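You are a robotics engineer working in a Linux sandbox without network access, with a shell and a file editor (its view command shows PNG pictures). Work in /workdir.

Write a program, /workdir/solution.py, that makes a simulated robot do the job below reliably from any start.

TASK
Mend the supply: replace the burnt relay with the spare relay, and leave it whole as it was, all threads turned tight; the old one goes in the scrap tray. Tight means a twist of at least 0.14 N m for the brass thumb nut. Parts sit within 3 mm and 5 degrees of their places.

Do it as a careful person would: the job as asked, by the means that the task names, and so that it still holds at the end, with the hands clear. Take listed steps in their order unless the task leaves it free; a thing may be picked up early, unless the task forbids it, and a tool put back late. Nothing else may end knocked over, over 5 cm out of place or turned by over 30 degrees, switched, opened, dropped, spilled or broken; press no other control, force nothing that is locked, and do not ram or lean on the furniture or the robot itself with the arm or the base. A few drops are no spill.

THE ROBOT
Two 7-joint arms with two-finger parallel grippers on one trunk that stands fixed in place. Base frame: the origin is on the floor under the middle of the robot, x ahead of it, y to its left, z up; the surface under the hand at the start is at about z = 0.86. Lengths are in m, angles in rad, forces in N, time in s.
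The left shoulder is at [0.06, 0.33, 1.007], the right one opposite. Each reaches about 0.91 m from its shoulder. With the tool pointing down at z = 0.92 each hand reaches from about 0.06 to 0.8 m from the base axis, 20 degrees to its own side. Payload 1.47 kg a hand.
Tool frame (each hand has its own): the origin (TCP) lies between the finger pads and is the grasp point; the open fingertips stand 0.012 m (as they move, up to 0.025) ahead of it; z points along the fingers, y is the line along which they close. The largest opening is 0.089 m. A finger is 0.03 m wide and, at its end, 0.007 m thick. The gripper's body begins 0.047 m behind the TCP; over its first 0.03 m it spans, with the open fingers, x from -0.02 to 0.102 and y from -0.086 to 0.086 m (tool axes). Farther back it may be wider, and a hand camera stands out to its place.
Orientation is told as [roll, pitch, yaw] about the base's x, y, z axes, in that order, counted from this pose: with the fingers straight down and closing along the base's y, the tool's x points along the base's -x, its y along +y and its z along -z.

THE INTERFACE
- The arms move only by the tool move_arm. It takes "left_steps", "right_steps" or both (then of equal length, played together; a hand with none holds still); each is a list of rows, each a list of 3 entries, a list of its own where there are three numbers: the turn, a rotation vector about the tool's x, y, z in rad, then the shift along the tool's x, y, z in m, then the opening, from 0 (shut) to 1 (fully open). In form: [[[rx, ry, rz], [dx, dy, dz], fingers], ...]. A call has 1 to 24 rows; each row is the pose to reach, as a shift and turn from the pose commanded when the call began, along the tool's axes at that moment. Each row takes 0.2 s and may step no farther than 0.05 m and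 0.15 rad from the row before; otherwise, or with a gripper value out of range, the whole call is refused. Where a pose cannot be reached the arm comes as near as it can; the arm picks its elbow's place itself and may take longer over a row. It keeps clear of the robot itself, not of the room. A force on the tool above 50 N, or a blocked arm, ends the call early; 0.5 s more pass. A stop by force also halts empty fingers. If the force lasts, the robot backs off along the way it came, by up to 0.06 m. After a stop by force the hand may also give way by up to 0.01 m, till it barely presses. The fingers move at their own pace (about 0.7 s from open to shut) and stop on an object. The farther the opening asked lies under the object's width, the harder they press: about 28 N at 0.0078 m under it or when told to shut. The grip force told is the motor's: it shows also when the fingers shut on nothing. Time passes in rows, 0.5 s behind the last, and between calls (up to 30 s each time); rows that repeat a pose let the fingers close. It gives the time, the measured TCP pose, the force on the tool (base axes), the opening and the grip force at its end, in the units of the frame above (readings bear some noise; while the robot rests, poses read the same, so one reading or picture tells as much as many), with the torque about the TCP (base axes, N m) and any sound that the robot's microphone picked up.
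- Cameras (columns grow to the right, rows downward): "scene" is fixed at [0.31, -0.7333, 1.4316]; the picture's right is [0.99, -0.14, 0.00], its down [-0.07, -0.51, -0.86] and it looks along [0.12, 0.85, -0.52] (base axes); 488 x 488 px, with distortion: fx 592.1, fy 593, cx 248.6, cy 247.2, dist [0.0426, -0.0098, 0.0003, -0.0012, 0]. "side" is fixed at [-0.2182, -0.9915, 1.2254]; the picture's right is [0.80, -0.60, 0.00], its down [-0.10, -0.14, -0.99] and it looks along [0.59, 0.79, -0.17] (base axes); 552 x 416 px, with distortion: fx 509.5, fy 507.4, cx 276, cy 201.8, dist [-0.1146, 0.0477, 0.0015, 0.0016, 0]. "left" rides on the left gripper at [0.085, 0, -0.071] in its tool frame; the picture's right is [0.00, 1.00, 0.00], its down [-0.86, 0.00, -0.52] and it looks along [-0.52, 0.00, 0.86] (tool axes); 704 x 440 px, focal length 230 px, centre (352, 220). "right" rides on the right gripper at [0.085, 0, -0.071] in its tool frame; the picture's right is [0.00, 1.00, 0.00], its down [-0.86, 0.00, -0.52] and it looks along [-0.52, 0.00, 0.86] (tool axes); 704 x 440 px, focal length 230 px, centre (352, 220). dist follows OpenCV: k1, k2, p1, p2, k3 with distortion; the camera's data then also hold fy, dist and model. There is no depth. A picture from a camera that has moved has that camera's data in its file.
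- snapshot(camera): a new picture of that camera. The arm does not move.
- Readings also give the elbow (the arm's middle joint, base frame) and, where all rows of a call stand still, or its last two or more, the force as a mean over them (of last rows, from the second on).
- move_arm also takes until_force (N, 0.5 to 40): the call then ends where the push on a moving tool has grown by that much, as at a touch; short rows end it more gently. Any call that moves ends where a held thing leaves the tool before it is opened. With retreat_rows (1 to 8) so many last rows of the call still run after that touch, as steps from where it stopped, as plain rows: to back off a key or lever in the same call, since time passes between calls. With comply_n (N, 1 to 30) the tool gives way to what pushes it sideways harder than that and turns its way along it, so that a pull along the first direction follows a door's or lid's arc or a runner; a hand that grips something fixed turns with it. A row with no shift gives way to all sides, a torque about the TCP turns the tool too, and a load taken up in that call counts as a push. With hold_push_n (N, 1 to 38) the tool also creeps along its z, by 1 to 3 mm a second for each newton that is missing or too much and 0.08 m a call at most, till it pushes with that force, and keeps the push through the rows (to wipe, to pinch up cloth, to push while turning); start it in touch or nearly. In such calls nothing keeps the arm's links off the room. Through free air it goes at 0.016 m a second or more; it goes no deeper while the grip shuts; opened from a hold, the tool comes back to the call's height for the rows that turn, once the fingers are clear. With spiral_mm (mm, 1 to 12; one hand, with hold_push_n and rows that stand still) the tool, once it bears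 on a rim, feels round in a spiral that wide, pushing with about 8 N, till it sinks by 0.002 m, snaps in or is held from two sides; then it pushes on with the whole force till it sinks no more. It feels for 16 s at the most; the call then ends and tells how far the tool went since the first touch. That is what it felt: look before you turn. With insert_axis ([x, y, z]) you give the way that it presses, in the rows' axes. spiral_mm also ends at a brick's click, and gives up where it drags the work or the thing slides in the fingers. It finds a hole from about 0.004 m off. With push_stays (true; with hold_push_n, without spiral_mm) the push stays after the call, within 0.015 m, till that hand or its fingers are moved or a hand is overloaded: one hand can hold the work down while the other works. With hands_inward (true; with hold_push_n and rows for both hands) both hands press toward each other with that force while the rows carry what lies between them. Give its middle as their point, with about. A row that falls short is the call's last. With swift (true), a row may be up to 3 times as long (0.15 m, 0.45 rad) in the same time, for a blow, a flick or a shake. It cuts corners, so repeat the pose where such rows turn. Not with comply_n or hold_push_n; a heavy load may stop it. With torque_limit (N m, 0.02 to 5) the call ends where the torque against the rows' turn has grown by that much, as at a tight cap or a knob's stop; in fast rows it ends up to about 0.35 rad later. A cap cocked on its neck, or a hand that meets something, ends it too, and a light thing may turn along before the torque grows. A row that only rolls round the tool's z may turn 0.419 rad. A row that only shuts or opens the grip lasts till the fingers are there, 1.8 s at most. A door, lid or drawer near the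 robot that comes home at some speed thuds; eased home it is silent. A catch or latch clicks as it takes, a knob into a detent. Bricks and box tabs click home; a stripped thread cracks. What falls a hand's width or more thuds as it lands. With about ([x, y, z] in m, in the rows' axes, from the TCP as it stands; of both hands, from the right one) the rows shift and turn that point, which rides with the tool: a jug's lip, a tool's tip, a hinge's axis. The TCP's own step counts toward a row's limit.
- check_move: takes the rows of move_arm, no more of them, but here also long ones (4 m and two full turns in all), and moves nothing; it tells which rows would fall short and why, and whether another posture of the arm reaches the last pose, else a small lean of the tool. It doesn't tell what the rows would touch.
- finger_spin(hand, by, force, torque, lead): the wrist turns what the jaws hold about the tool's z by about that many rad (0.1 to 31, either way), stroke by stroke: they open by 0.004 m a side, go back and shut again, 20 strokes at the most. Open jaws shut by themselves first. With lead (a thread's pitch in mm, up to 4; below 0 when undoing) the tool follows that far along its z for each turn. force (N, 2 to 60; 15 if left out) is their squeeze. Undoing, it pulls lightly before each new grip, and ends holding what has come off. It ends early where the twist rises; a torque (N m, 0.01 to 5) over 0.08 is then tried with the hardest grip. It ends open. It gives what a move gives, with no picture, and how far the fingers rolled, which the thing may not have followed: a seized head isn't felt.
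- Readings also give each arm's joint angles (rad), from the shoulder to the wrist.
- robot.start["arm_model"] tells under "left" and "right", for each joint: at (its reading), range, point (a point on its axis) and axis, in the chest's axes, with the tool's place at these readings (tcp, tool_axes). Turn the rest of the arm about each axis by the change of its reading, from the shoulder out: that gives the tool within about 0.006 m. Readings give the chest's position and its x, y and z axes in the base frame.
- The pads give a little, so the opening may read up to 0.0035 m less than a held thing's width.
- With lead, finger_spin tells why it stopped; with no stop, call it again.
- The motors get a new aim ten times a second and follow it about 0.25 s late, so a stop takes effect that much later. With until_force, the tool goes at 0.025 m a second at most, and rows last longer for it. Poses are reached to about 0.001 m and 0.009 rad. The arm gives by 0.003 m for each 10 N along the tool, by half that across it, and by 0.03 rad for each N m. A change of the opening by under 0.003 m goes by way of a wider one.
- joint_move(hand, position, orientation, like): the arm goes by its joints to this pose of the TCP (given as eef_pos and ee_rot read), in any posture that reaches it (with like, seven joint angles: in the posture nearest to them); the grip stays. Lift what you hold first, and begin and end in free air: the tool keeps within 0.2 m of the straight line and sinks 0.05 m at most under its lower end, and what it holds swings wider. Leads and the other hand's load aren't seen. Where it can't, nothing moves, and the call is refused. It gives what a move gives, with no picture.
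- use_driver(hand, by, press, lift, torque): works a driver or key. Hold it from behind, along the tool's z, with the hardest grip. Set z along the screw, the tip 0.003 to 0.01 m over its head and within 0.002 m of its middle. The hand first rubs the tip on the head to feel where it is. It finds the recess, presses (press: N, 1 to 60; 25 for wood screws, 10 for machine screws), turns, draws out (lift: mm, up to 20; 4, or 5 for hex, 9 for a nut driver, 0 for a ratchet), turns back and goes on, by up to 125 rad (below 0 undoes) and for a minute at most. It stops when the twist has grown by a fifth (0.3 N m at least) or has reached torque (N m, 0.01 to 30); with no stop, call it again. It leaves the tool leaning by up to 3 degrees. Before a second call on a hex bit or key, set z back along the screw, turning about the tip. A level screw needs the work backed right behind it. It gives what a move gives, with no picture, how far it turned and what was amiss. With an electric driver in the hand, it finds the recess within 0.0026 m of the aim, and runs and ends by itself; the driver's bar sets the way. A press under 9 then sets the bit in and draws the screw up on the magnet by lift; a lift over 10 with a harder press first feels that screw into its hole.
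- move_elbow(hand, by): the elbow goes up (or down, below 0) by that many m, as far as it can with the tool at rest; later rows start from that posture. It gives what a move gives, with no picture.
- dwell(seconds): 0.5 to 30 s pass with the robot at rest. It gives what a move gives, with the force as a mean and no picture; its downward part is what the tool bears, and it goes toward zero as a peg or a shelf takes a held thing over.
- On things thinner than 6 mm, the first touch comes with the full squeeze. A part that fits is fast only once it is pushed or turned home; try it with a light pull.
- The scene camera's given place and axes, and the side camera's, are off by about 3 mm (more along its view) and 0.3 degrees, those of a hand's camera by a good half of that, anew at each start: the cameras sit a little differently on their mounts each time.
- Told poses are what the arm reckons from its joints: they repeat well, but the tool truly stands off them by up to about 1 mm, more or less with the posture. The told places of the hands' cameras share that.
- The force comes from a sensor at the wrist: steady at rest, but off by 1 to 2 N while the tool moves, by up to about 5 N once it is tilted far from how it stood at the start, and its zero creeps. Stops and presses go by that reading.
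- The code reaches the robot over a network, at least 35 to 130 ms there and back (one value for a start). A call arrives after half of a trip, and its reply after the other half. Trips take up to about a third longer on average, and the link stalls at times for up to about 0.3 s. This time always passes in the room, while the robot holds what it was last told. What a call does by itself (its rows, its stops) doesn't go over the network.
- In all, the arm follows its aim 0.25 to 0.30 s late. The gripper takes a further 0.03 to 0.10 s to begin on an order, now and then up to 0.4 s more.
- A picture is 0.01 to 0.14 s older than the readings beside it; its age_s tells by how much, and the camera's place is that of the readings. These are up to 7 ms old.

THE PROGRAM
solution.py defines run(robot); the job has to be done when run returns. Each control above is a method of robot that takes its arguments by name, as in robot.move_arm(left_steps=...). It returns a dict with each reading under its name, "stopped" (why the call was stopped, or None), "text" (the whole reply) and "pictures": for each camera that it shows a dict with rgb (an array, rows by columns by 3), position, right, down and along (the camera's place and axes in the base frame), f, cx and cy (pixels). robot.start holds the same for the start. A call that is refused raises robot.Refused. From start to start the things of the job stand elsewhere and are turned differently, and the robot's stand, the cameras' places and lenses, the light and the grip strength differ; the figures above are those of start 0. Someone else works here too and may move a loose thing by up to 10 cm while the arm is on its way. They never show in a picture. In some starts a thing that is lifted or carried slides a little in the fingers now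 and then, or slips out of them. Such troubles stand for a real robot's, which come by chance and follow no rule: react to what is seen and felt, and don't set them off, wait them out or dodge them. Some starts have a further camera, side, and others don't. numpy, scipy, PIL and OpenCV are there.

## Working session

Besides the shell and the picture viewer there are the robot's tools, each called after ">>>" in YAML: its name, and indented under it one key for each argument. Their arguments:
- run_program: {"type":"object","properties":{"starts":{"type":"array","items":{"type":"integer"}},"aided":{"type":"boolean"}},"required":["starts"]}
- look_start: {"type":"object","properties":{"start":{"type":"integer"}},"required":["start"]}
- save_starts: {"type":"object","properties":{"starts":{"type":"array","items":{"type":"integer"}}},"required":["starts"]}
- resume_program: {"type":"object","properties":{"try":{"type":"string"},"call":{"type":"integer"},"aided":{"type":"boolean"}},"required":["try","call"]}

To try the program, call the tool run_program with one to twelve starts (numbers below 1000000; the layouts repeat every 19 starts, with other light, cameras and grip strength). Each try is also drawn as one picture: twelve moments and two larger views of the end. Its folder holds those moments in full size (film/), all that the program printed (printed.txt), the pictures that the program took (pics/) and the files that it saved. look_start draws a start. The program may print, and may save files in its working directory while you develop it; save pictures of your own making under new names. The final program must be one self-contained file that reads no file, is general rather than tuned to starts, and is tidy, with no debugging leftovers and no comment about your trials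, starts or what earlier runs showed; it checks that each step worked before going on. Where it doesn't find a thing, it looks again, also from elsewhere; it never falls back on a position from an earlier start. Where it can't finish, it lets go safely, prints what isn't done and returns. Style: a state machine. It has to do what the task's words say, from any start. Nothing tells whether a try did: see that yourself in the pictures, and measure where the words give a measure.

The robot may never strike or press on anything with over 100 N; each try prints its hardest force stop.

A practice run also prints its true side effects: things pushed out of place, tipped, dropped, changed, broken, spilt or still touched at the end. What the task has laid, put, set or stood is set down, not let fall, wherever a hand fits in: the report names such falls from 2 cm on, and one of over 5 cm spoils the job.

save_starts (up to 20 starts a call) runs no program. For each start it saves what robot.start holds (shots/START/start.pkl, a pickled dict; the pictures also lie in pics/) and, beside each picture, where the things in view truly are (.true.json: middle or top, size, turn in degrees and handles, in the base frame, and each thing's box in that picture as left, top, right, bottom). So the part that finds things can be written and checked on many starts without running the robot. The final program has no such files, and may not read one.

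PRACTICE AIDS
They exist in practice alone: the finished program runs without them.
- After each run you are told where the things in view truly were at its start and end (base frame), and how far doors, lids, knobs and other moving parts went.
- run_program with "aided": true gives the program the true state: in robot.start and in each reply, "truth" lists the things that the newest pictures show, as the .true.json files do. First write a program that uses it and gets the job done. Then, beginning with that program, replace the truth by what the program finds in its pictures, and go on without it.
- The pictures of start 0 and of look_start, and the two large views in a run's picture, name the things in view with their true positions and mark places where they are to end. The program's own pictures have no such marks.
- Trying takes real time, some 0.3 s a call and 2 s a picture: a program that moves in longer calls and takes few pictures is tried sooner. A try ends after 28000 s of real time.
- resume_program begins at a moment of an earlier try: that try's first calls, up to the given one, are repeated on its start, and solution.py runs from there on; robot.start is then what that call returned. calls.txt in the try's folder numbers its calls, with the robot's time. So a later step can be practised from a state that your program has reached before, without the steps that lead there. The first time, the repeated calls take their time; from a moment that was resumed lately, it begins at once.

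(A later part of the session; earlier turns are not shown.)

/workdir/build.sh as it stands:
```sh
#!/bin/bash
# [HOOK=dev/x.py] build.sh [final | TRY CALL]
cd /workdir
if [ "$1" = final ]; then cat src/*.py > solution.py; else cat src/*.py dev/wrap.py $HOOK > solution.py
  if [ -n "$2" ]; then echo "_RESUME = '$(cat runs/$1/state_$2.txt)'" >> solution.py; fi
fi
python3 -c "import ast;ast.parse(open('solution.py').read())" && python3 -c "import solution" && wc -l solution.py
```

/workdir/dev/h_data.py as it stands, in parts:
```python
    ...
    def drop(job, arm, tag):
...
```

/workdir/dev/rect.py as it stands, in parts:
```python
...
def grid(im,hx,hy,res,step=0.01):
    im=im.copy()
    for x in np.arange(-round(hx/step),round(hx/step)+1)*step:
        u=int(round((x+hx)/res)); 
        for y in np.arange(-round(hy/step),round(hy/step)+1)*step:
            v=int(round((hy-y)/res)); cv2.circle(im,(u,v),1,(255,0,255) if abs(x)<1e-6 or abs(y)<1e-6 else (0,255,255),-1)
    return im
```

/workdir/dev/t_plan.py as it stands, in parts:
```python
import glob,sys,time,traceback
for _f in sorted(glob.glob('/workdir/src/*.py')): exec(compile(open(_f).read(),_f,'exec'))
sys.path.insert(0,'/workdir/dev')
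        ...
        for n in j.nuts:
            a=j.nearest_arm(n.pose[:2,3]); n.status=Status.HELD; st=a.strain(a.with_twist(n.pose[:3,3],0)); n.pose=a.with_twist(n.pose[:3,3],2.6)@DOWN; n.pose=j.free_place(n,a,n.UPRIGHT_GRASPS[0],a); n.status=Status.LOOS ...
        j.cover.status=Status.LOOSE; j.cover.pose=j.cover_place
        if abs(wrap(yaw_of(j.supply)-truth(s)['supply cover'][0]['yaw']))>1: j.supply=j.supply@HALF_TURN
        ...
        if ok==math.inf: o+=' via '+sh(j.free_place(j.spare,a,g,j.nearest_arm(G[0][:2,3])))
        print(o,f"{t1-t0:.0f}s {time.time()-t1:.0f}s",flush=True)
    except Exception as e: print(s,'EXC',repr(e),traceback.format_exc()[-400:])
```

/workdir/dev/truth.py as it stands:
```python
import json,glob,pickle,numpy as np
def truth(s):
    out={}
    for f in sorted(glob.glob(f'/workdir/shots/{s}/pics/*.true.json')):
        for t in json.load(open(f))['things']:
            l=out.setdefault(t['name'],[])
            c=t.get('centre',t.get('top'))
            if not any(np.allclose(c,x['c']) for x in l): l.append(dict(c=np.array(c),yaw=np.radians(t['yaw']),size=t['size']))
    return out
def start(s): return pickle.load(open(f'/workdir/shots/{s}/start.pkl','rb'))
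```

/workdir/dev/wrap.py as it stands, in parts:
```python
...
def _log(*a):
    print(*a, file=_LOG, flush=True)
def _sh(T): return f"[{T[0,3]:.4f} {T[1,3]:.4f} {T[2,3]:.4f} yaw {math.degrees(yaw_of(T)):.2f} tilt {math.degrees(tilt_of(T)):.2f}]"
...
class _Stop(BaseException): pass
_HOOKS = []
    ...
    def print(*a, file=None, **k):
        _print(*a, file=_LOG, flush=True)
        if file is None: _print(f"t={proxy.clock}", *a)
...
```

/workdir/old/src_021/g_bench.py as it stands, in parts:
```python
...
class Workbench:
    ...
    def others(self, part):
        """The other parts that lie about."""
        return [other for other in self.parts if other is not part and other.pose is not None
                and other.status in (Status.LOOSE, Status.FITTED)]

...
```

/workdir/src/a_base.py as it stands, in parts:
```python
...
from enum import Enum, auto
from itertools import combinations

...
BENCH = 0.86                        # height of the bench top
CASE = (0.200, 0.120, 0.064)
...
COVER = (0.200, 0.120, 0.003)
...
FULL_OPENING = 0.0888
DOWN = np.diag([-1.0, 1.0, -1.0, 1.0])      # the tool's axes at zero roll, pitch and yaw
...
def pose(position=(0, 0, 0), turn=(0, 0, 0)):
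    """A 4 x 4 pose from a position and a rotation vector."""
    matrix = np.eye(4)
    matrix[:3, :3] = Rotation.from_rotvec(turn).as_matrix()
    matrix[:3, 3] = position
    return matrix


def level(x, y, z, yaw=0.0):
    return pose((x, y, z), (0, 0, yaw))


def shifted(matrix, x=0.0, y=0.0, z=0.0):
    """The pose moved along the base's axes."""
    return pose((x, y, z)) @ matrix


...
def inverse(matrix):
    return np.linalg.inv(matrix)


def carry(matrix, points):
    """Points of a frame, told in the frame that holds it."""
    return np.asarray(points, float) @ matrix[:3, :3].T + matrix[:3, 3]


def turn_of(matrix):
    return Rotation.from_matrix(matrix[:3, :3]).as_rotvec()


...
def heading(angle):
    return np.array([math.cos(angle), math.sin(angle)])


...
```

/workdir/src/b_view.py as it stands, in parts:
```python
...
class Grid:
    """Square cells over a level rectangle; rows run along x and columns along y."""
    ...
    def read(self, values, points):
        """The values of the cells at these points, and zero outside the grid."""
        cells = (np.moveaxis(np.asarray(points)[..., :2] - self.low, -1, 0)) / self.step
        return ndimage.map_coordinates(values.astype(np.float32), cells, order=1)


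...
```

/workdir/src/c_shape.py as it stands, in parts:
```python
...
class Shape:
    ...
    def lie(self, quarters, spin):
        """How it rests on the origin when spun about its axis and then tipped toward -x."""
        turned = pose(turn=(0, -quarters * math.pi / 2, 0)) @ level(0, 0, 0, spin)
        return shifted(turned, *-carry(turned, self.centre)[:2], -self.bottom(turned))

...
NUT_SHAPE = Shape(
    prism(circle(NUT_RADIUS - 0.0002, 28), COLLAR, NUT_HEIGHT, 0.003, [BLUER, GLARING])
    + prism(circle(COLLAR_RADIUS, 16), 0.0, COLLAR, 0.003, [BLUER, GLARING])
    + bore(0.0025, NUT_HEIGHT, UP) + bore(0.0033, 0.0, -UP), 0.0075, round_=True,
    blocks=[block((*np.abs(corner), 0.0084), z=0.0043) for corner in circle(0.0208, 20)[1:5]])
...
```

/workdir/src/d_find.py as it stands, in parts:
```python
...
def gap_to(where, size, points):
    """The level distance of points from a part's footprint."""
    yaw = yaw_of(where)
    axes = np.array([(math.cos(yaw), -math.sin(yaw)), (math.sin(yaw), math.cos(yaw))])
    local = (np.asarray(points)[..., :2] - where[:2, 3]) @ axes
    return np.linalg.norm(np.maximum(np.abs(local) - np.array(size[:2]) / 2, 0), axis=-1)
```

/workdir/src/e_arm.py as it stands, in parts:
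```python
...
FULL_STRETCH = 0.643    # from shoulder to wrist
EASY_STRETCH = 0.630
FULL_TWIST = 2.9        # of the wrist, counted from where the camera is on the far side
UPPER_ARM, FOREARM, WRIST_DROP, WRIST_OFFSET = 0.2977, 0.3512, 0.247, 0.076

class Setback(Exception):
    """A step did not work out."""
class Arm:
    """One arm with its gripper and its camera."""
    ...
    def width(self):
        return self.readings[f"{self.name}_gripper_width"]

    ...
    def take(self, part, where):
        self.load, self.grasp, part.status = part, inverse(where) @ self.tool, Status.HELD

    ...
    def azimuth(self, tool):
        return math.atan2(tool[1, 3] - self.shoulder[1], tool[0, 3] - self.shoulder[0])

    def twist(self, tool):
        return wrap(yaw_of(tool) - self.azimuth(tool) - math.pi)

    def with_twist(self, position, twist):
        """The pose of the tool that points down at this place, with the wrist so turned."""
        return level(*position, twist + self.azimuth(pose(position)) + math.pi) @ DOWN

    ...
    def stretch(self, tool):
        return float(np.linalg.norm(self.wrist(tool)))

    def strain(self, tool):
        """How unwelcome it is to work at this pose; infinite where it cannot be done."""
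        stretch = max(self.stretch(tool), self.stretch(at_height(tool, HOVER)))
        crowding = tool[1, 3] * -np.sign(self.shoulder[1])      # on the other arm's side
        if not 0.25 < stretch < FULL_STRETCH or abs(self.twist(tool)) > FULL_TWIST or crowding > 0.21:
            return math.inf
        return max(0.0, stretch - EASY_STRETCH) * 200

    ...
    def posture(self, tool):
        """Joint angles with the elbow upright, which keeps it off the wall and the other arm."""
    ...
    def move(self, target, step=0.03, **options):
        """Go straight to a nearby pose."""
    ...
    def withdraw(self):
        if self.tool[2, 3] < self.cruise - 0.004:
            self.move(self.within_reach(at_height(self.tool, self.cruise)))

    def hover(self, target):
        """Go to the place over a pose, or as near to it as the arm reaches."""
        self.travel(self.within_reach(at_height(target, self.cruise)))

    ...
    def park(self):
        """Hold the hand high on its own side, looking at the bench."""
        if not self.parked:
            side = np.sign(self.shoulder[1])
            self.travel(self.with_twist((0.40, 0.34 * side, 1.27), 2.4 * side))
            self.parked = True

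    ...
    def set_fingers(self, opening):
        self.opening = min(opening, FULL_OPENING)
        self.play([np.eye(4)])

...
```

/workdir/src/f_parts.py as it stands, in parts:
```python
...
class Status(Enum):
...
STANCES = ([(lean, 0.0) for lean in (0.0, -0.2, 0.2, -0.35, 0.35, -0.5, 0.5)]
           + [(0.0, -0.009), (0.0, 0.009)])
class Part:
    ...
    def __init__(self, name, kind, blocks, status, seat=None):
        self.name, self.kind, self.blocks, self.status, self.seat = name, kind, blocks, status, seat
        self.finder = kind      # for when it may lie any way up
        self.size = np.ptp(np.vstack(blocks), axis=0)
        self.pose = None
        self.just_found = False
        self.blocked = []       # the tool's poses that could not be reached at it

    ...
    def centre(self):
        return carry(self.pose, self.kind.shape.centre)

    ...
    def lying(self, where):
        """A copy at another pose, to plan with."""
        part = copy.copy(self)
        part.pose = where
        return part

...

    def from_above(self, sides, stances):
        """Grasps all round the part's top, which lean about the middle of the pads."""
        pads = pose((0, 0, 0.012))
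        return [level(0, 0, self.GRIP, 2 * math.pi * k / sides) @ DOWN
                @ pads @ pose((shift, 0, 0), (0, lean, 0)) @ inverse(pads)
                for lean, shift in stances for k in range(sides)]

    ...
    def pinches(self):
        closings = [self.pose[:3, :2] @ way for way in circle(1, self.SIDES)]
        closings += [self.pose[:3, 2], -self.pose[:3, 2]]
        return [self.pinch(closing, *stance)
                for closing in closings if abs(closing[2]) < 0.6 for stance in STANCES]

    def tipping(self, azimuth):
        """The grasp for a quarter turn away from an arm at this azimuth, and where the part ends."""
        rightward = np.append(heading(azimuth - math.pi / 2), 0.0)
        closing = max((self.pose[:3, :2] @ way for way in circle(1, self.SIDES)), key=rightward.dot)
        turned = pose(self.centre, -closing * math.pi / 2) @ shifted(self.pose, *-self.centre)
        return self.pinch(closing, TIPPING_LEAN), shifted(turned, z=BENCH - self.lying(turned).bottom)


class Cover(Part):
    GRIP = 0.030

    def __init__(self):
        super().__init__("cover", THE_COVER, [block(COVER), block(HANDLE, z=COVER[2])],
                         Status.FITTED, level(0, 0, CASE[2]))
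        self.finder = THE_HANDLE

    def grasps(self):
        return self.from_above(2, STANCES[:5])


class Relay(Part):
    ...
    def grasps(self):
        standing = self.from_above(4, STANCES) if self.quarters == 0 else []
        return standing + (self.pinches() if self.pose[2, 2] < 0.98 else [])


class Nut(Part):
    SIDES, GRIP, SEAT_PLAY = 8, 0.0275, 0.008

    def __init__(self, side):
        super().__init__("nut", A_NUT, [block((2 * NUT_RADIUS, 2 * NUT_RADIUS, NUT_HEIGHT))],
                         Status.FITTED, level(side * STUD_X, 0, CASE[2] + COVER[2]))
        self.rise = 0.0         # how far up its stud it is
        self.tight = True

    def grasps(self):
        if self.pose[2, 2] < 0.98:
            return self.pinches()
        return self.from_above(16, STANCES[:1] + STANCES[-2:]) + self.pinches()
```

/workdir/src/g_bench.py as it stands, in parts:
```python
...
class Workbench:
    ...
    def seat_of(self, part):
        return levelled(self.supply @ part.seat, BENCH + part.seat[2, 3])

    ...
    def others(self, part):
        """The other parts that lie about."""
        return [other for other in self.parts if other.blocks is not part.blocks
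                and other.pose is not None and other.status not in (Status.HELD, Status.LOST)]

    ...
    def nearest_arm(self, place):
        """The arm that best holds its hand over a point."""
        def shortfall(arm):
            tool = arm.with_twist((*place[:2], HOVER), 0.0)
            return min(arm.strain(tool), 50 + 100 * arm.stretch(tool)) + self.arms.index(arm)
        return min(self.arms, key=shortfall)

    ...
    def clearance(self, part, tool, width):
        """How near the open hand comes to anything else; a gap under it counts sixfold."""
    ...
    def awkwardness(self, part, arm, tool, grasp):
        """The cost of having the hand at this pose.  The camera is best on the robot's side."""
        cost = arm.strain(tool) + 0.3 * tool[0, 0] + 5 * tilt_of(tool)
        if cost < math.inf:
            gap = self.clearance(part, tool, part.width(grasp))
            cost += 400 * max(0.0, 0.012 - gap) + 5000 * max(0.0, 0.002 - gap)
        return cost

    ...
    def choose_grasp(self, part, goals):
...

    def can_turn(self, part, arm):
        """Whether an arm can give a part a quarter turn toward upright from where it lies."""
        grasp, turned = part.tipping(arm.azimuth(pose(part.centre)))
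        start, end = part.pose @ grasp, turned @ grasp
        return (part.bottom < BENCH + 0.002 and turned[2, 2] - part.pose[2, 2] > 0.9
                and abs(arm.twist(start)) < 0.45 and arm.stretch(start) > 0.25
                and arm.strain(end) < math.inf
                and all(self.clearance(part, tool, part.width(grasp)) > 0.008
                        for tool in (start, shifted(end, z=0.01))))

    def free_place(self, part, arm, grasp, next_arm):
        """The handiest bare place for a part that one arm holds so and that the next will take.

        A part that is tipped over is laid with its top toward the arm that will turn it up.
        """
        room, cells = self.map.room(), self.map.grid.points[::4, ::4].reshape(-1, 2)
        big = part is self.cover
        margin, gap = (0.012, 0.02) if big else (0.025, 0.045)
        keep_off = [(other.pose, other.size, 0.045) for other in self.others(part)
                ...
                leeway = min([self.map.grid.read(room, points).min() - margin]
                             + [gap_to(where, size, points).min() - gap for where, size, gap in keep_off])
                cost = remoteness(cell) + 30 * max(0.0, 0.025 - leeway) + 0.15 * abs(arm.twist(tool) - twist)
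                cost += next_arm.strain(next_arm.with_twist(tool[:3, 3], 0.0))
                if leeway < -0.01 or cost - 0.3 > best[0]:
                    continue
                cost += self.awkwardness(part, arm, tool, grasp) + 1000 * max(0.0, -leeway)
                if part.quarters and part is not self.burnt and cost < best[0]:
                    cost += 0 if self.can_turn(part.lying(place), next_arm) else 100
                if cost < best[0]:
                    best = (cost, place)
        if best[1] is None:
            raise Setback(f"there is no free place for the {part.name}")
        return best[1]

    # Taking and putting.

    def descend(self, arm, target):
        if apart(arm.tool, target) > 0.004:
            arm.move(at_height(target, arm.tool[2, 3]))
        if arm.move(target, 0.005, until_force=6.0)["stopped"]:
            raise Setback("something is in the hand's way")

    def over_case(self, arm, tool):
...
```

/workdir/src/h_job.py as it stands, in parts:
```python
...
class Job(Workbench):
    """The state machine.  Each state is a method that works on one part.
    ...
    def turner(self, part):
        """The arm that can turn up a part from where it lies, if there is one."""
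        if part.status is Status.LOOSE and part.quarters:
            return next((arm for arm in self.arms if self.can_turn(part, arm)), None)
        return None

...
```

```bash
cd /workdir && cat > dev/ed.py <<'EOF'
def sub(f,a,b,n=1):
    s=open(f).read(); assert s.count(a)>=1,(f,a); open(f,'w').write(s.replace(a,b) if n==0 else s.replace(a,b,n))
def between(f,a,b,new):
    s=open(f).read(); i=s.index(a); j=s.index(b,i) if b else len(s); open(f,'w').write(s[:i]+new+s[j:])
A,B,C,D,E,F,G,H=['/workdir/src/'+n+'.py' for n in 'a_base b_view c_shape d_find e_arm f_parts g_bench h_job'.split()]
EOF
python3 - <<'EOF'
exec(open('/workdir/dev/ed.py').read())
sub(G,"if other.blocks is not part.blocks\n","if other is not part\n")
between(G,"    def can_turn","    def free_place",'''    def can_turn(self, part, arm, where):
        """Whether an arm can give a part that lies so a quarter turn toward upright."""
        trial = part.lying(where)
        grasp, turned = trial.tipping(arm.azimuth(pose(trial.centre)))
        start, end = where @ grasp, turned @ grasp
        return (trial.bottom < BENCH + 0.002 and turned[2, 2] - where[2, 2] > 0.9
                and abs(arm.twist(start)) < 0.45 and arm.stretch(start) > 0.25
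                and arm.strain(end) < math.inf
                and all(self.clearance(part, tool, part.width(grasp)) > 0.008
                        for tool in (start, shifted(end, z=0.012))))

''')
sub(G,"self.can_turn(part.lying(place), next_arm)","self.can_turn(part, next_arm, place)")
sub(H,"if self.can_turn(part, arm)), None)","if self.can_turn(part, arm, part.pose)), None)")
sub('dev/t_plan.py',"n.UPRIGHT_GRASPS[0]","n.grasps()[0]")
sub('dev/t_plan.py',"        j.cover.status=Status.LOOSE;","""        def tip(p):
            global o
            keep=p.pose
            for q in (1,2):
                p.pose=level(*keep[:2,3],BENCH,1.0)@p.kind.shape.lie(q,0); a,g=j.choose_grasp(p,[keep]); na=j.nearest_arm(j.seat_of(p)[:2,3])
                P=j.free_place(p,a,g,na); pin,tu=p.lying(P).tipping(na.azimuth(pose(p.lying(P).centre)))
                o+=f" [{a.name[0]}{na.name[0]} {'ok' if j.can_turn(p,na,P) else 'NO'} {na.stretch(P@pin):.2f}]"
            p.pose=keep
        for n in j.nuts: tip(n)
        j.cover.status=Status.LOOSE;""")
sub('dev/t_plan.py',"        print(o,f","        tip(j.spare)\n        print(o,f")
EOF
(python3 dev/t_plan.py 0 1 2 3 4 5 6 7 8 9 > /tmp/p1 & python3 dev/t_plan.py 10 11 12 13 14 15 16 17 18 > /tmp/p2; wait; cat /tmp/p1 /tmp/p2 | sed 's/sup ([^)]*) //; s/cl //g' | cut -c1-330)
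```

```text
0 cover r (0.518,-0.350,42) nut r0.0 (0.342,-0.030,2) nut r0.0 (0.358,-0.222,-25) [rr ok 0.26] [rr ok 0.26] [rr ok 0.26] [rr ok 0.26] | burnt r 180/0.00 0.0 0.025 | spare r 180/0.00 0.4 0.013 [rr NO 0.08] [rr ok 0.27] 3s 10s
1 cover r (0.470,-0.222,60) nut l0.0 (0.422,0.178,-68) nut r0.0 (0.390,-0.046,-4) [rl ok 0.27] [rl ok 0.27] [rr ok 0.26] [rr ok 0.26] | burnt l -0/0.00 -0.2 0.025 | spare l -0/0.00 0.2 0.019 [lr ok 0.26] [lr ok 0.27] 3s 7s
2 cover r (0.534,-0.286,95) nut l1.4 (0.502,0.034,-79) nut r0.0 (0.502,-0.046,-12) [rl NO 0.26] [rl NO 0.26] [rr ok 0.26] [rr ok 0.26] | burnt l 90/0.20 -0.3 0.012 | spare r 180/0.00 -0.0 0.100 [rr ok 0.26] [rr ok 0.26] 3s 8s
3 cover r (0.502,-0.318,92) nut l0.0 (0.454,0.162,-68) nut r0.0 (0.470,-0.126,-19) [rl ok 0.26] [rl ok 0.27] [rr ok 0.28] [rr ok 0.27] | burnt l -0/0.00 -0.2 0.025 | spare r -0/0.00 0.1 0.064 [rr ok 0.28] [rr ok 0.27] 3s 8s
4 cover r (0.502,-0.302,139) nut r0.0 (0.534,0.098,-3) nut r0.0 (0.454,-0.094,-14) [rr ok 0.27] [rr ok 0.27] [rr ok 0.27] [rr ok 0.27] | burnt l 180/0.35 0.0 0.023 | spare r 180/0.00 -0.0 0.109 [rr ok 0.28] [rr ok 0.27] 3s 11s
5 cover r (0.678,-0.238,53) nut r0.0 (0.422,-0.126,-16) nut r0.0 (0.422,-0.222,-28) [rr ok 0.26] [rr ok 0.26] [rr ok 0.26] [rr ok 0.26] | burnt l 90/0.00 -0.1 0.012 | spare r 180/0.00 -0.1 0.084 [rr ok 0.26] [rr ok 0.26] 3s 10s
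6 cover r (0.486,-0.334,89) nut r0.0 (0.454,-0.014,-6) nut r0.0 (0.486,-0.526,-70) [rr ok 0.26] [rr ok 0.26] [rr ok 0.25] [rr ok 0.25] | burnt r 180/0.00 0.3 0.025 | spare r -0/0.00 0.4 0.083 [rr ok 0.27] [rr ok 0.28] 3s 5s
7 cover r (0.518,-0.302,138) nut r0.0 (0.422,-0.078,-10) nut r0.0 (0.406,0.018,0) [rr ok 0.28] [rr ok 0.27] [rr ok 0.28] [rr ok 0.26] | burnt l -0/0.00 -0.2 0.025 | spare r 180/0.00 0.1 0.031 [rr ok 0.26] [rr ok 0.27] 3s 6s
8 cover r (0.454,-0.510,20) nut r0.0 (0.374,-0.030,-1) nut r0.0 (0.374,-0.334,-46) [rr ok 0.28] [rr ok 0.27] [rr ok 0.28] [rr ok 0.27] | burnt r -0/0.00 -0.1 0.025 | spare r 180/0.00 0.0 0.071 [rr ok 0.27] [rr ok 0.28] 3s 8s
9 cover r (0.342,-0.318,92) nut r0.0 (0.358,-0.014,2) nut r0.0 (0.326,-0.126,-8) [rr ok 0.25] [rr ok 0.25] [rr ok 0.25] [rr ok 0.25] | burnt r -0/0.00 -0.2 0.025 | spare r -90/0.00 0.6 0.027 [rr ok 0.27] [rr ok 0.27] 4s 8s
10 cover r (0.454,-0.270,54) nut r0.0 (0.342,-0.062,-1) nut r0.0 (0.422,-0.078,-10) [rr ok 0.26] [rr ok 0.26] [rr ok 0.26] [rr ok 0.26] | burnt l 90/0.00 -0.1 0.012 | spare r 180/0.00 -0.2 0.102 [rr ok 0.26] [rr ok 0.26] 3s 8s
11 cover r (0.582,-0.350,178) nut r0.0 (0.518,0.114,-1) nut r0.0 (0.486,0.034,-4) [rr ok 0.27] [rr ok 0.27] [rr ok 0.27] [rr ok 0.27] | burnt l 90/0.20 -0.1 0.012 | spare r -90/0.20 inf 0.017 via (0.502,-0.222,59) [rr ok 0.25] [rr ok 0.27] 3s 5s
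12 cover l (0.534,-0.110,47) nut l0.0 (0.502,0.178,-64) nut r0.7 (0.470,0.050,-2) [ll ok 0.25] [ll ok 0.26] [rr ok 0.28] [rr ok 0.27] | burnt l 180/0.00 -0.1 0.025 | spare r 180/0.00 inf 0.101 via (0.438,-0.030,-179) [rl ok 0.25] [rl ok 0.27] 3s 10s
13 cover r (0.502,-0.430,32) nut r0.0 (0.470,-0.046,-10) nut r0.0 (0.422,-0.158,-20) [rr ok 0.26] [rr ok 0.26] [rr ok 0.27] [rr ok 0.27] | burnt r 180/0.00 0.0 0.025 | spare r -0/0.00 -0.0 0.058 [rr ok 0.25] [rr ok 0.28] 3s 9s
14 cover r (0.470,-0.286,141) nut r0.0 (0.374,-0.062,-5) nut r0.0 (0.358,-0.142,-13) [rr ok 0.25] [rr ok 0.26] [rr ok 0.25] [rr ok 0.26] | burnt l -0/0.00 -0.2 0.025 | spare r 180/0.00 -0.1 0.028 [rr ok 0.25] [rr ok 0.25] 3s 8s
15 cover r (0.614,0.034,78) nut r0.0 (0.374,-0.286,-37) nut r0.0 (0.342,-0.014,3) [rr ok 0.26] [rr ok 0.26] [rr ok 0.26] [rr ok 0.26] | burnt r -0/0.00 -0.2 0.025 | spare r 180/0.00 -0.1 0.070 [rr ok 0.25] [rr ok 0.26] 3s 8s
16 cover r (0.470,-0.254,101) nut r0.0 (0.406,0.194,12) nut r0.0 (0.422,-0.078,-10) [rr ok 0.28] [rr ok 0.26] [rr ok 0.28] [rr ok 0.26] | burnt l -0/0.00 -0.2 0.025 | spare r 180/0.00 -0.1 0.114 [rr ok 0.26] [rr ok 0.26] 3s 8s
17 cover r (0.454,-0.286,96) nut r0.0 (0.422,0.066,3) nut r0.0 (0.406,-0.014,-3) [rr ok 0.26] [rr ok 0.27] [rr ok 0.26] [rr ok 0.26] | burnt l 180/0.00 -0.1 0.025 | spare r 180/0.00 0.4 0.063 [rr ok 0.27] [rr ok 0.26] 3s 6s
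18 cover r (0.422,-0.350,-3) nut r0.0 (0.326,-0.014,5) nut r0.0 (0.342,-0.126,-9) [rr ok 0.26] [rr ok 0.26] [rr ok 0.26] [rr ok 0.26] | burnt r -0/0.00 -0.2 0.025 | spare r 180/0.00 0.1 0.028 [rr ok 0.26] [rr ok 0.26] 4s 8s
```

```bash
cd /workdir && cat > dev/h_lean.py <<'EOF'

def _hook(proxy):
    def run(job):
        proxy.job = job; proxy.state = 'x'
        arm = job.arms[0]; job.arms[1].park(); arm.set_fingers(0.036)
        for dist, az, skew in ((0.52, -0.5, 0), (0.48, -0.5, 0), (0.44, -0.5, 0), (0.40, -0.5, 0), (0.58, -0.5, 0), (0.52, -0.5, 0.6), (0.52, -0.5, -0.6), (0.5, 0.5, 0)):
            c = arm.shoulder[:2] + dist * heading(az)
            nut = job.nuts[0]; z = 0.0 if az < 0 else 0.11
            nut.pose = level(*c, BENCH, az + skew) @ NUT_SHAPE.lie(1, 0)
            grasp, turned = nut.tipping(az + skew)
            start, end = shifted(nut.pose @ grasp, z=0.02 + z), shifted(turned @ grasp, z=0.035 + z)
            out = f"d={dist} az={az} skew={skew} stretch {arm.stretch(start):.3f} {arm.stretch(end):.3f}"
            try:
                arm.hover(start); want = arm.posture(arm.tool); j0 = arm.readings['right_joint angles']
                for name, t in (('start', start), ('end', end)):
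                    t0 = proxy.clock; r = arm.move(t); e = inverse(arm.tool) @ t
                    out += f"\n   {name} err {1000 * np.linalg.norm(e[:3, 3]):.1f} {np.linalg.norm(turn_of(e)):.3f} {r['stopped']} {proxy.clock - t0:.1f}s j={np.round(arm.readings['right_joint angles'], 2).tolist()} el={np.round(arm.readings['right_elbow'], 2).tolist()}"
                arm.withdraw()
            except Setback as e: out += ' ' + str(e)[:150]
            print(out)
    Job.run = run
_HOOKS.append(_hook)
EOF
HOOK=dev/h_lean.py ./build.sh; python3 -c "
import sys; sys.path.insert(0,'dev')
from truth import *
for s in (3,12,16,17):
    t=truth(s); print(s,{k[:8]:[round(x,2) for x in v[0]['centre'][:2]] if 'centre' in v[0] else v[0] for k,v in t.items()})" | cut -c1-400
```

```text
2115 solution.py
3 {'bench su': {'c': array([0.584, 0.032, 0.898]), 'yaw': np.float64(-1.4835298641951802), 'size': [0.2, 0.136, 0.077]}, 'supply c': {'c': array([0.592, 0.033, 0.935]), 'yaw': np.float64(-1.4835298641951802), 'size': [0.2, 0.12, 0.023]}, 'spare re': {'c': array([ 0.607, -0.161,  0.881]), 'yaw': np.float64(1.1344640137963142), 'size': [0.021, 0.028, 0.042]}, 'brass th': {'c': array([0.585, 0.118, 0
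12 {'bench su': {'c': array([0.645, 0.107, 0.898]), 'yaw': np.float64(-1.8325957145940461), 'size': [0.2, 0.136, 0.077]}, 'supply c': {'c': array([0.653, 0.105, 0.935]), 'yaw': np.float64(-1.8325957145940461), 'size': [0.2, 0.12, 0.023]}, 'spare re': {'c': array([ 0.628, -0.198,  0.881]), 'yaw': np.float64(-0.7330382858376184), 'size': [0.021, 0.028, 0.042]}, 'brass th': {'c': array([0.675, 0.188,
16 {'bench su': {'c': array([0.528, 0.025, 0.898]), 'yaw': np.float64(-1.0471975511965976), 'size': [0.2, 0.136, 0.077]}, 'supply c': {'c': array([0.535, 0.029, 0.935]), 'yaw': np.float64(-1.0471975511965976), 'size': [0.2, 0.12, 0.023]}, 'spare re': {'c': array([ 0.619, -0.222,  0.881]), 'yaw': np.float64(-2.0420352248333655), 'size': [0.021, 0.028, 0.042]}, 'brass th': {'c': array([0.492, 0.103,
17 {'bench su': {'c': array([ 0.543, -0.058,  0.898]), 'yaw': np.float64(-1.9373154697137058), 'size': [0.2, 0.136, 0.077]}, 'supply c': {'c': array([ 0.55 , -0.061,  0.935]), 'yaw': np.float64(-1.9373154697137058), 'size': [0.2, 0.12, 0.023]}, 'spare re': {'c': array([ 0.579, -0.277,  0.881]), 'yaw': np.float64(-0.22689280275926285), 'size': [0.021, 0.028, 0.042]}, 'brass th': {'c': array([0.581,
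```

>>> run_program:
  starts: [12]
  aided: true

```text
start 12: the program ran to its end; ended at 86 s after 37 calls; force stops 0; side effects: none; picture: runs/022_start12/film.png
truly, at the start (base frame, m): bench supply case middle [0.645, 0.107, 0.898], turned -105.0 degrees; supply cover middle [0.653, 0.105, 0.935], turned -105.0 degrees; spare relay middle [0.628, -0.198, 0.881], turned -42.0 degrees; brass thumb nut middle [0.675, 0.188, 0.933], turned -105.0 degrees; brass thumb nut middle [0.631, 0.022, 0.933], turned -105.0 degrees; scrap top [0.549, 0.33, 0.864], turned -90.0 degrees; scrap tray middle [0.549, 0.33, 0.875], turned -90.0 degrees
truly, at the end (base frame, m): bench supply case middle [0.645, 0.107, 0.898], turned -105.0 degrees; supply cover middle [0.653, 0.105, 0.935], turned -105.0 degrees; spare relay middle [0.628, -0.198, 0.881], turned -42.0 degrees; brass thumb nut middle [0.675, 0.188, 0.933], turned -105.0 degrees; brass thumb nut middle [0.631, 0.022, 0.933], turned -105.0 degrees; scrap top [0.549, 0.33, 0.864], turned -90.0 degrees; scrap tray middle [0.549, 0.33, 0.875], turned -90.0 degrees
t=22.9 d=0.52 az=-0.5 skew=0 stretch 0.256 0.603
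   start err 0.9 0.007 None 1.2s j=[-0.45, 0.25, -0.06, 2.74, -0.03, -0.96, 0.02] el=[0.17, -0.39, 1.28]
   end err 0.8 0.005 None 3.6s j=[-0.46, 0.7, -0.06, 1.16, 0.03, 1.75, -0.02] el=[0.26, -0.44, 1.2]
t=32.7 d=0.48 az=-0.5 skew=0 stretch 0.217 0.565
   start err 0.7 0.005 None 1.3s j=[-0.43, 0.18, -0.08, 2.88, -0.02, -1.02, 0.02] el=[0.15, -0.38, 1.29]
   end err 1.3 0.004 None 3.5s j=[-0.42, 0.53, -0.11, 1.44, 0.04, 1.64, -0.04] el=[0.24, -0.41, 1.23]
t=32.7 d=0.44 az=-0.5 skew=0 stretch 0.179 0.527 joint_move was refused: it found no way there; nothing moved
t=42.0 d=0.4 az=-0.5 skew=0 stretch 0.142 0.489
   start err 0.3 0.004 None 1.2s j=[0.38, -1.06, -1.33, 2.98, -2.65, 0.63, 1.72] el=[-0.15, -0.47, 1.16]
   end err 0.7 0.007 None 3.5s j=[1.61, -0.62, -1.88, 1.81, -0.44, 1.64, 0.4] el=[0.12, -0.51, 1.24]
t=51.5 d=0.58 az=-0.5 skew=0 stretch 0.315 0.661
   start err 0.6 0.004 None 1.3s j=[-0.48, 0.36, -0.02, 2.54, -0.0, -0.85, 0.01] el=[0.19, -0.4, 1.26]
   end err 2.0 0.049 None 3.4s j=[-0.51, 1.07, 0.04, 0.52, -0.03, 1.98, 0.01] el=[0.31, -0.47, 1.1]
t=62.6 d=0.52 az=-0.5 skew=0.6 stretch 0.287 0.583
   start err 0.4 0.007 None 1.4s j=[0.99, -1.16, -1.46, 2.5, 1.16, -0.29, -2.33] el=[-0.04, -0.58, 1.13]
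   end err 1.9 0.007 None 4.2s j=[2.29, -0.73, -2.42, 1.29, -0.58, 1.75, -0.22] el=[0.23, -0.48, 1.2]
t=72.5 d=0.52 az=-0.5 skew=-0.6 stretch 0.287 0.583
   start err 0.8 0.006 None 1.3s j=[1.17, 0.96, -1.28, 2.57, 0.77, -0.23, 0.58] el=[0.2, -0.12, 1.16]
   end err 0.9 0.003 None 3.6s j=[-0.07, 0.79, -0.88, 1.27, 0.68, 1.8, 0.17] el=[0.29, -0.39, 1.19]
t=85.9 d=0.5 az=0.5 skew=0 stretch 0.236 0.624
   start err 0.9 0.005 None 1.8s j=[0.51, -0.25, -0.01, 2.81, 0.0, -0.52, -0.0] el=[0.04, -0.34, 1.3]
   end err 0.5 0.003 None 3.7s j=[0.48, 0.63, 0.02, 0.96, -0.01, 2.02, 0.0] el=[0.25, -0.23, 1.21]
```

```bash
cd /workdir && cat runs/022_start12/printed.txt | cut -c1-200
```

```text
t=22.9 d=0.52 az=-0.5 skew=0 stretch 0.256 0.603
   start err 0.9 0.007 None 1.2s j=[-0.45, 0.25, -0.06, 2.74, -0.03, -0.96, 0.02] el=[0.17, -0.39, 1.28]
   end err 0.8 0.005 None 3.6s j=[-0.46, 0.7, -0.06, 1.16, 0.03, 1.75, -0.02] el=[0.26, -0.44, 1.2]
t=32.7 d=0.48 az=-0.5 skew=0 stretch 0.217 0.565
   start err 0.7 0.005 None 1.3s j=[-0.43, 0.18, -0.08, 2.88, -0.02, -1.02, 0.02] el=[0.15, -0.38, 1.29]
   end err 1.3 0.004 None 3.5s j=[-0.42, 0.53, -0.11, 1.44, 0.04, 1.64, -0.04] el=[0.24, -0.41, 1.23]
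t=32.7 d=0.44 az=-0.5 skew=0 stretch 0.179 0.527 joint_move was refused: it found no way there; nothing moved
t=42.0 d=0.4 az=-0.5 skew=0 stretch 0.142 0.489
   start err 0.3 0.004 None 1.2s j=[0.38, -1.06, -1.33, 2.98, -2.65, 0.63, 1.72] el=[-0.15, -0.47, 1.16]
   end err 0.7 0.007 None 3.5s j=[1.61, -0.62, -1.88, 1.81, -0.44, 1.64, 0.4] el=[0.12, -0.51, 1.24]
t=51.5 d=0.58 az=-0.5 skew=0 stretch 0.315 0.661
   start err 0.6 0.004 None 1.3s j=[-0.48, 0.36, -0.02, 2.54, -0.0, -0.85, 0.01] el=[0.19, -0.4, 1.26]
   end err 2.0 0.049 None 3.4s j=[-0.51, 1.07, 0.04, 0.52, -0.03, 1.98, 0.01] el=[0.31, -0.47, 1.1]
t=62.6 d=0.52 az=-0.5 skew=0.6 stretch 0.287 0.583
   start err 0.4 0.007 None 1.4s j=[0.99, -1.16, -1.46, 2.5, 1.16, -0.29, -2.33] el=[-0.04, -0.58, 1.13]
   end err 1.9 0.007 None 4.2s j=[2.29, -0.73, -2.42, 1.29, -0.58, 1.75, -0.22] el=[0.23, -0.48, 1.2]
t=72.5 d=0.52 az=-0.5 skew=-0.6 stretch 0.287 0.583
   start err 0.8 0.006 None 1.3s j=[1.17, 0.96, -1.28, 2.57, 0.77, -0.23, 0.58] el=[0.2, -0.12, 1.16]
   end err 0.9 0.003 None 3.6s j=[-0.07, 0.79, -0.88, 1.27, 0.68, 1.8, 0.17] el=[0.29, -0.39, 1.19]
t=85.9 d=0.5 az=0.5 skew=0 stretch 0.236 0.624
   start err 0.9 0.005 None 1.8s j=[0.51, -0.25, -0.01, 2.81, 0.0, -0.52, -0.0] el=[0.04, -0.34, 1.3]
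   end err 0.5 0.003 None 3.7s j=[0.48, 0.63, 0.02, 0.96, -0.01, 2.02, 0.0] el=[0.25, -0.23, 1.21]
```

```bash
cd /workdir && python3 - <<'EOF'
exec(open('/workdir/dev/ed.py').read())
sub(F,"SIDES, GRIP, SEAT_PLAY = 8, 0.0275, 0.008","SIDES, GRIP, SEAT_PLAY = 16, 0.0275, 0.008")
sub(F,"self.from_above(16, STANCES[:1] + STANCES[-2:]) + self.pinches()","self.from_above(STANCES[:1] + STANCES[-2:]) + self.pinches()")
sub(F,"def from_above(self, sides, stances):","def from_above(self, stances):")
sub(F,"2 * math.pi * k / sides) @ DOWN","2 * math.pi * k / self.SIDES) @ DOWN")
sub(F,"for k in range(sides)]","for k in range(self.SIDES)]")
sub(F,"    GRIP = 0.030\n","    SIDES, GRIP = 2, 0.030\n")
sub(F,"self.from_above(2, STANCES[:5])","self.from_above(STANCES[:5])")
sub(F,"self.from_above(4, STANCES)","self.from_above(STANCES)")
sub(E,"EASY_STRETCH = 0.630\n","EASY_STRETCH = 0.630\nLEAST_STRETCH = 0.215\n")
sub(E,"if not 0.25 < stretch < FULL_STRETCH or","if not LEAST_STRETCH < stretch < FULL_STRETCH or")
between(G,"    def can_turn","    # Taking and putting",'''    def can_turn(self, part, arm, where, margin=0.0):
        """Whether an arm can give a part that lies so a quarter turn toward upright."""
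        trial = part.lying(where)
        grasp, turned = trial.tipping(arm.azimuth(pose(trial.centre)))
        start, end = where @ grasp, shifted(turned @ grasp, z=0.012)
        return (trial.bottom < BENCH + 0.002 and turned[2, 2] - where[2, 2] > 0.9
                and abs(arm.twist(start)) < 0.35 and arm.strain(start) < math.inf
                and arm.stretch(start) > LEAST_STRETCH + margin
                and arm.stretch(shifted(end, z=0.02)) < FULL_STRETCH - margin
                and all(self.clearance(part, tool, part.width(grasp)) > 0.006 + margin
                        for tool in (start, end)))

    def leeway(self, part, place, room):
        """By how much a place is farther from all else than it should be."""
        big = part is self.cover
        keep_off = [(other.pose, other.size, 0.045) for other in self.others(part)
                    if other.status is Status.LOOSE]
        keep_off.append((self.supply, (CASE[0], CASE[1] + 0.03), 0.02 if big else 0.045))
        if not big and self.closed and self.spare.status is not Status.FITTED:
            keep_off.append((self.cover_place, COVER, 0.05))
        points = carry(place, part.footprint)
        return min([self.map.grid.read(room, points).min() - (0.012 if big else 0.025)]
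                   + [gap_to(where, size, points).min() - gap for where, size, gap in keep_off])

    def free_place(self, part, arm, grasp, next_arm):
        """The handiest bare place for a part that one arm holds so and that the next will take.

        A part that is tipped over is laid with its top toward an arm that can turn it up.
        """
        def remoteness(cell):
            return 4 * math.dist(cell, part.centre[:2]) + 20 * max(0.0, cell[0] - self.supply[0, 3])

        room, cells = self.map.room(), self.map.grid.points[::4, ::4].reshape(-1, 2)
        to_turn = part.quarters > 0 and part is not self.burnt
        spins = part.SIDES if part.quarters else 8
        lies = [part.kind.shape.lie(part.quarters, 2 * math.pi * k / spins) for k in range(spins)]
        twist = arm.twist(part.pose @ grasp)
        best = (math.inf, None)
        for cell in sorted(cells[self.map.grid.read(room, cells) > 0.012], key=remoteness):
            if remoteness(cell) - 0.3 > best[0]:
                break
            for taker, lie in product(self.arms if to_turn else [next_arm], lies):
                place = level(*cell, BENCH, taker.azimuth(level(*cell, 0))) @ lie
                tool, leeway = place @ grasp, self.leeway(part, place, room)
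                cost = (remoteness(cell) + 30 * max(0.0, 0.025 - leeway) + 1000 * max(0.0, -leeway)
                        + 0.15 * abs(arm.twist(tool) - twist) + (taker is not next_arm)
                        + taker.strain(taker.with_twist(tool[:3, 3], 0.0)))
                if leeway < -0.01 or cost - 0.3 > best[0]:
                    continue
                if to_turn and not self.can_turn(part, taker, place, 0.008):
                    cost += 100
                if cost - 0.3 < best[0]:
                    cost += self.awkwardness(part, arm, tool, grasp)
                    best = min(best, (cost, place), key=lambda entry: entry[0])
        if best[1] is None:
            raise Setback(f"there is no free place for the {part.name}")
        return best[1]

''')
sub(F,'''        self.pose = None
''','''        cells = Grid(-self.size[:2] / 2, self.size[:2] / 2 + 1e-6, self.size[0] / 10).points
        self.footprint = np.insert(cells.reshape(-1, 2), 2, 0.0, axis=1)
        self.pose = None
''')
sub(A,"import combinations","import combinations, product")
sub('dev/t_plan.py',"P=j.free_place(p,a,g,na);","P=j.free_place(p,a,g,na); na=next((x for x in j.arms if j.can_turn(p,x,P)),na);")
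EOF
cat > dev/h_drop.py <<'EOF'

# forced drops: open the fingers by surprise some calls after a part has been lifted
def _hook(proxy):
    rng = np.random.default_rng(int(abs(proxy.start['left_eef_pos'][1]) * 1e4) + int(abs(proxy.start['right_eef_pos'][0]) * 1e4) + _SEED)
    todo = list(_DROPS); wait = {}
    _call = Arm.call
    def call(self, control, **k):
        part = self.load
        key = part and next((d for d in todo if d == proxy.state), None)
        if key and control in ('move_arm', 'joint_move') and self.tool[2, 3] > 0.965 and 'hold_push_n' not in k:
            if key not in wait: wait[key] = rng.integers(0, 3)
            wait[key] -= 1
            if wait[key] < 0 or 'until_force' in k:
                todo.remove(key); wait.pop(key)
                h = self.name; o = (self.width + 0.008) / FULL_OPENING
                if control == 'joint_move':
                    d = self.tool[:3, :3].T @ (np.array(k['position']) - self.tool[:3, 3]) * rng.uniform(0, 1)
                    self.readings.update(self.robot.move_arm(**{h + '_steps': [[[0, 0, 0], (d * i / 5).tolist(), 0] for i in range(1, 6)]}))
                self.robot.move_arm(**{h + '_steps': [[[0, 0, 0], [0, 0, 0], o]]})
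                self.readings.update(self.robot.move_arm(**{h + '_steps': [[[0, 0, 0], [0, 0, 0], 0]]}))
                _log('### DROP', key, _sh(self.held))
                return _call(self, 'dwell', seconds=0.5)
        return _call(self, control, **k)
    Arm.call = call
    _rec = Job.recover
    def recover(self, part):
        try: _rec(self, part)
        finally:
            name = [n for n in proxy.truth if part.name.split()[0] in n and 'case' not in n][0]
            c = min(proxy.truth[name], key=lambda t: math.dist(t[0], part.centre))
            print(f"  ->{part.status.name[:4]} tilt {math.degrees(math.acos(min(1, max(-1, part.pose[2, 2])))):.0f}/{c[2]} z{c[0][2]} err {1000 * math.dist(c[0], part.centre):.0f}")
    Job.recover = recover
_HOOKS.append(_hook)
EOF
cat > dev/drop.sh <<'EOF'
#!/bin/bash
# drop.sh SEED STATE...   (env RES="TRY CALL")
cd /workdir; s=$1; shift
(cat dev/h_drop.py; echo "_SEED = $s; _DROPS = '$*'.split()") > /tmp/hook.py
HOOK=/tmp/hook.py ./build.sh $RES
EOF
chmod +x dev/drop.sh
python3 dev/t_plan.py 0 2 12 | sed 's/sup ([^)]*) //; s/cl //g' | cut -c1-330; ./build.sh
```

```text
0 cover r (0.518,-0.350,42) nut r0.0 (0.342,-0.030,2) nut r0.0 (0.358,-0.222,-25) [rr NO 0.16] [rr NO 0.16] [rr NO 0.31] [rr NO 0.09] | burnt r 180/0.00 0.0 0.025 | spare r 180/0.00 0.4 0.013 [rl ok 0.23] [rl ok 0.27] 3s 25s
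2 cover r (0.534,-0.286,95) nut l1.4 (0.502,0.034,-79) nut r0.0 (0.502,-0.046,-12) [rl NO 0.26] [rl NO 0.26] [rr NO 0.43] [rr NO 0.27] | burnt l 90/0.20 -0.3 0.012 | spare r 180/0.00 -0.0 0.100 [rr NO 0.51] [rr ok 0.24] 3s 29s
12 cover l (0.534,-0.110,47) nut l0.0 (0.502,0.178,-64) nut r0.7 (0.470,0.050,-2) [ll NO 0.37] [rl NO 0.20] [rr NO 0.48] [rr NO 0.30] | burnt l 180/0.00 -0.1 0.025 | spare r 180/0.00 inf 0.101 via (0.438,-0.030,-179) [rl ok 0.25] [rr ok 0.27] 3s 34s
2099 solution.py
```

>>> run_program:
  starts: [5,12,14,11]
  aided: true

```text
start 5: the program ran to its end; ended at 848 s after 557 calls; force stops 0; side effects: none; picture: runs/023_start5/film.png
truly, at the start (base frame, m): bench supply case middle [0.542, -0.014, 0.898], turned -27.0 degrees; supply cover middle [0.545, -0.007, 0.935], turned -27.0 degrees; spare relay middle [0.525, -0.222, 0.881], turned -124.0 degrees; brass thumb nut middle [0.469, 0.032, 0.933], turned -27.0 degrees; brass thumb nut middle [0.622, -0.046, 0.933], turned -27.0 degrees; burnt relay middle [0.577, -0.023, 0.894], turned -27.0 degrees; scrap top [0.499, 0.23, 0.864], turned -90.0 degrees; scrap tray middle [0.499, 0.23, 0.875], turned -90.0 degrees
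truly, at the end (base frame, m): bench supply case middle [0.541, -0.016, 0.898], turned -27.0 degrees; supply cover middle [0.544, -0.009, 0.935], turned -27.0 degrees; spare relay middle [0.577, -0.025, 0.894], turned -27.0 degrees; brass thumb nut middle [0.468, 0.03, 0.933], turned -137.0 degrees; brass thumb nut middle [0.621, -0.048, 0.933], turned 130.0 degrees; burnt relay middle [0.498, 0.231, 0.885], turned -45.0 degrees; scrap top [0.499, 0.23, 0.864], turned -90.0 degrees; scrap tray middle [0.499, 0.23, 0.875], turned -90.0 degrees
t=328.3 PLUG_SPARE: the spare relay is not where it was.
t=608.5 A nut is on its seat and bears a twist of 0.20 N m.
t=780.8 TIGHTEN_NUT: the nut bears 0.15 N m, -0.3 mm over its seat.
t=826.8 A nut is on its seat and bears a twist of 0.20 N m.
t=847.6 The supply is mended.

start 12: the program ran to its end; ended at 823 s after 531 calls; force stops 0; side effects: none; picture: runs/023_start12/film.png
truly, at the start (base frame, m): bench supply case middle [0.645, 0.107, 0.898], turned -105.0 degrees; supply cover middle [0.653, 0.105, 0.935], turned -105.0 degrees; spare relay middle [0.628, -0.198, 0.881], turned -42.0 degrees; brass thumb nut middle [0.675, 0.188, 0.933], turned -105.0 degrees; brass thumb nut middle [0.631, 0.022, 0.933], turned -105.0 degrees; scrap top [0.549, 0.33, 0.864], turned -90.0 degrees; scrap tray middle [0.549, 0.33, 0.875], turned -90.0 degrees
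truly, at the end (base frame, m): bench supply case middle [0.645, 0.107, 0.898], turned -105.0 degrees; supply cover middle [0.652, 0.105, 0.935], turned -105.0 degrees; spare relay middle [0.644, 0.07, 0.894], turned 75.0 degrees; brass thumb nut middle [0.675, 0.188, 0.933], turned 80.0 degrees; brass thumb nut middle [0.63, 0.022, 0.933], turned -10.0 degrees; burnt relay middle [0.547, 0.334, 0.885], turned -135.0 degrees; scrap top [0.549, 0.33, 0.864], turned -90.0 degrees; scrap tray middle [0.549, 0.33, 0.875], turned -90.0 degrees
t=627.0 A nut is on its seat and bears a twist of 0.22 N m.
t=808.9 A nut is on its seat and bears a twist of 0.18 N m.
t=822.9 The supply is mended.

start 14: the program ran to its end; ended at 895 s after 596 calls; force stops 0; side effects: none; picture: runs/023_start14/film.png
truly, at the start (base frame, m): bench supply case middle [0.503, 0.03, 0.898], turned -68.0 degrees; supply cover middle [0.51, 0.033, 0.935], turned -68.0 degrees; spare relay middle [0.492, -0.117, 0.881], turned 98.0 degrees; brass thumb nut middle [0.479, 0.113, 0.933], turned -68.0 degrees; brass thumb nut middle [0.542, -0.047, 0.933], turned -68.0 degrees; burnt relay middle [0.523, 0.0, 0.894], turned -68.0 degrees; scrap top [0.449, 0.23, 0.864], turned -90.0 degrees; scrap tray middle [0.449, 0.23, 0.875], turned -90.0 degrees
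truly, at the end (base frame, m): bench supply case middle [0.501, 0.031, 0.898], turned -70.0 degrees; supply cover middle [0.509, 0.034, 0.935], turned -70.0 degrees; spare relay middle [0.521, 0.0, 0.895], turned 110.0 degrees; brass thumb nut middle [0.478, 0.114, 0.933], turned 177.0 degrees; brass thumb nut middle [0.538, -0.047, 0.933], turned -114.0 degrees; burnt relay middle [0.449, 0.234, 0.885], turned -45.0 degrees; scrap top [0.449, 0.23, 0.864], turned -90.0 degrees; scrap tray middle [0.449, 0.23, 0.875], turned -90.0 degrees
t=378.8 PLUG_SPARE: the spare relay did not go into its socket.
t=695.1 A nut is on its seat and bears a twist of 0.19 N m.
t=875.5 A nut is on its seat and bears a twist of 0.15 N m.
t=894.6 The supply is mended.

start 11: the program ran to its end; ended at 1092 s after 669 calls; force stops 0; side effects: none; picture: runs/023_start11/film.png
truly, at the start (base frame, m): bench supply case middle [0.591, -0.087, 0.898], turned -110.0 degrees; supply cover middle [0.598, -0.09, 0.935], turned -110.0 degrees; spare relay middle [0.731, -0.086, 0.881], turned -69.0 degrees; brass thumb nut middle [0.628, -0.009, 0.933], turned -110.0 degrees; brass thumb nut middle [0.568, -0.171, 0.933], turned -110.0 degrees; scrap top [0.689, 0.184, 0.864], turned -20.0 degrees; scrap tray middle [0.689, 0.184, 0.875], turned -20.0 degrees
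truly, at the end (base frame, m): bench supply case middle [0.59, -0.087, 0.898], turned -111.0 degrees; supply cover middle [0.598, -0.09, 0.935], turned -111.0 degrees; spare relay middle [0.585, -0.123, 0.894], turned 70.0 degrees; brass thumb nut middle [0.518, 0.131, 0.871], turned -44.0 degrees; brass thumb nut middle [0.582, -0.557, 0.866], turned -143.0 degrees; burnt relay middle [0.687, 0.184, 0.885], turned -45.0 degrees; scrap top [0.689, 0.184, 0.864], turned -20.0 degrees
t=239.2 PARK_COVER: the cover slipped out of the fingers.
t=399.4 PLUG_SPARE: the spare relay is not where it was.
t=556.2 START_NUT: the nut slipped out of the fingers.
t=744.3 START_NUT: the nut is not where it was.
t=1091.7 Not done: a thumb nut is not tight.
```

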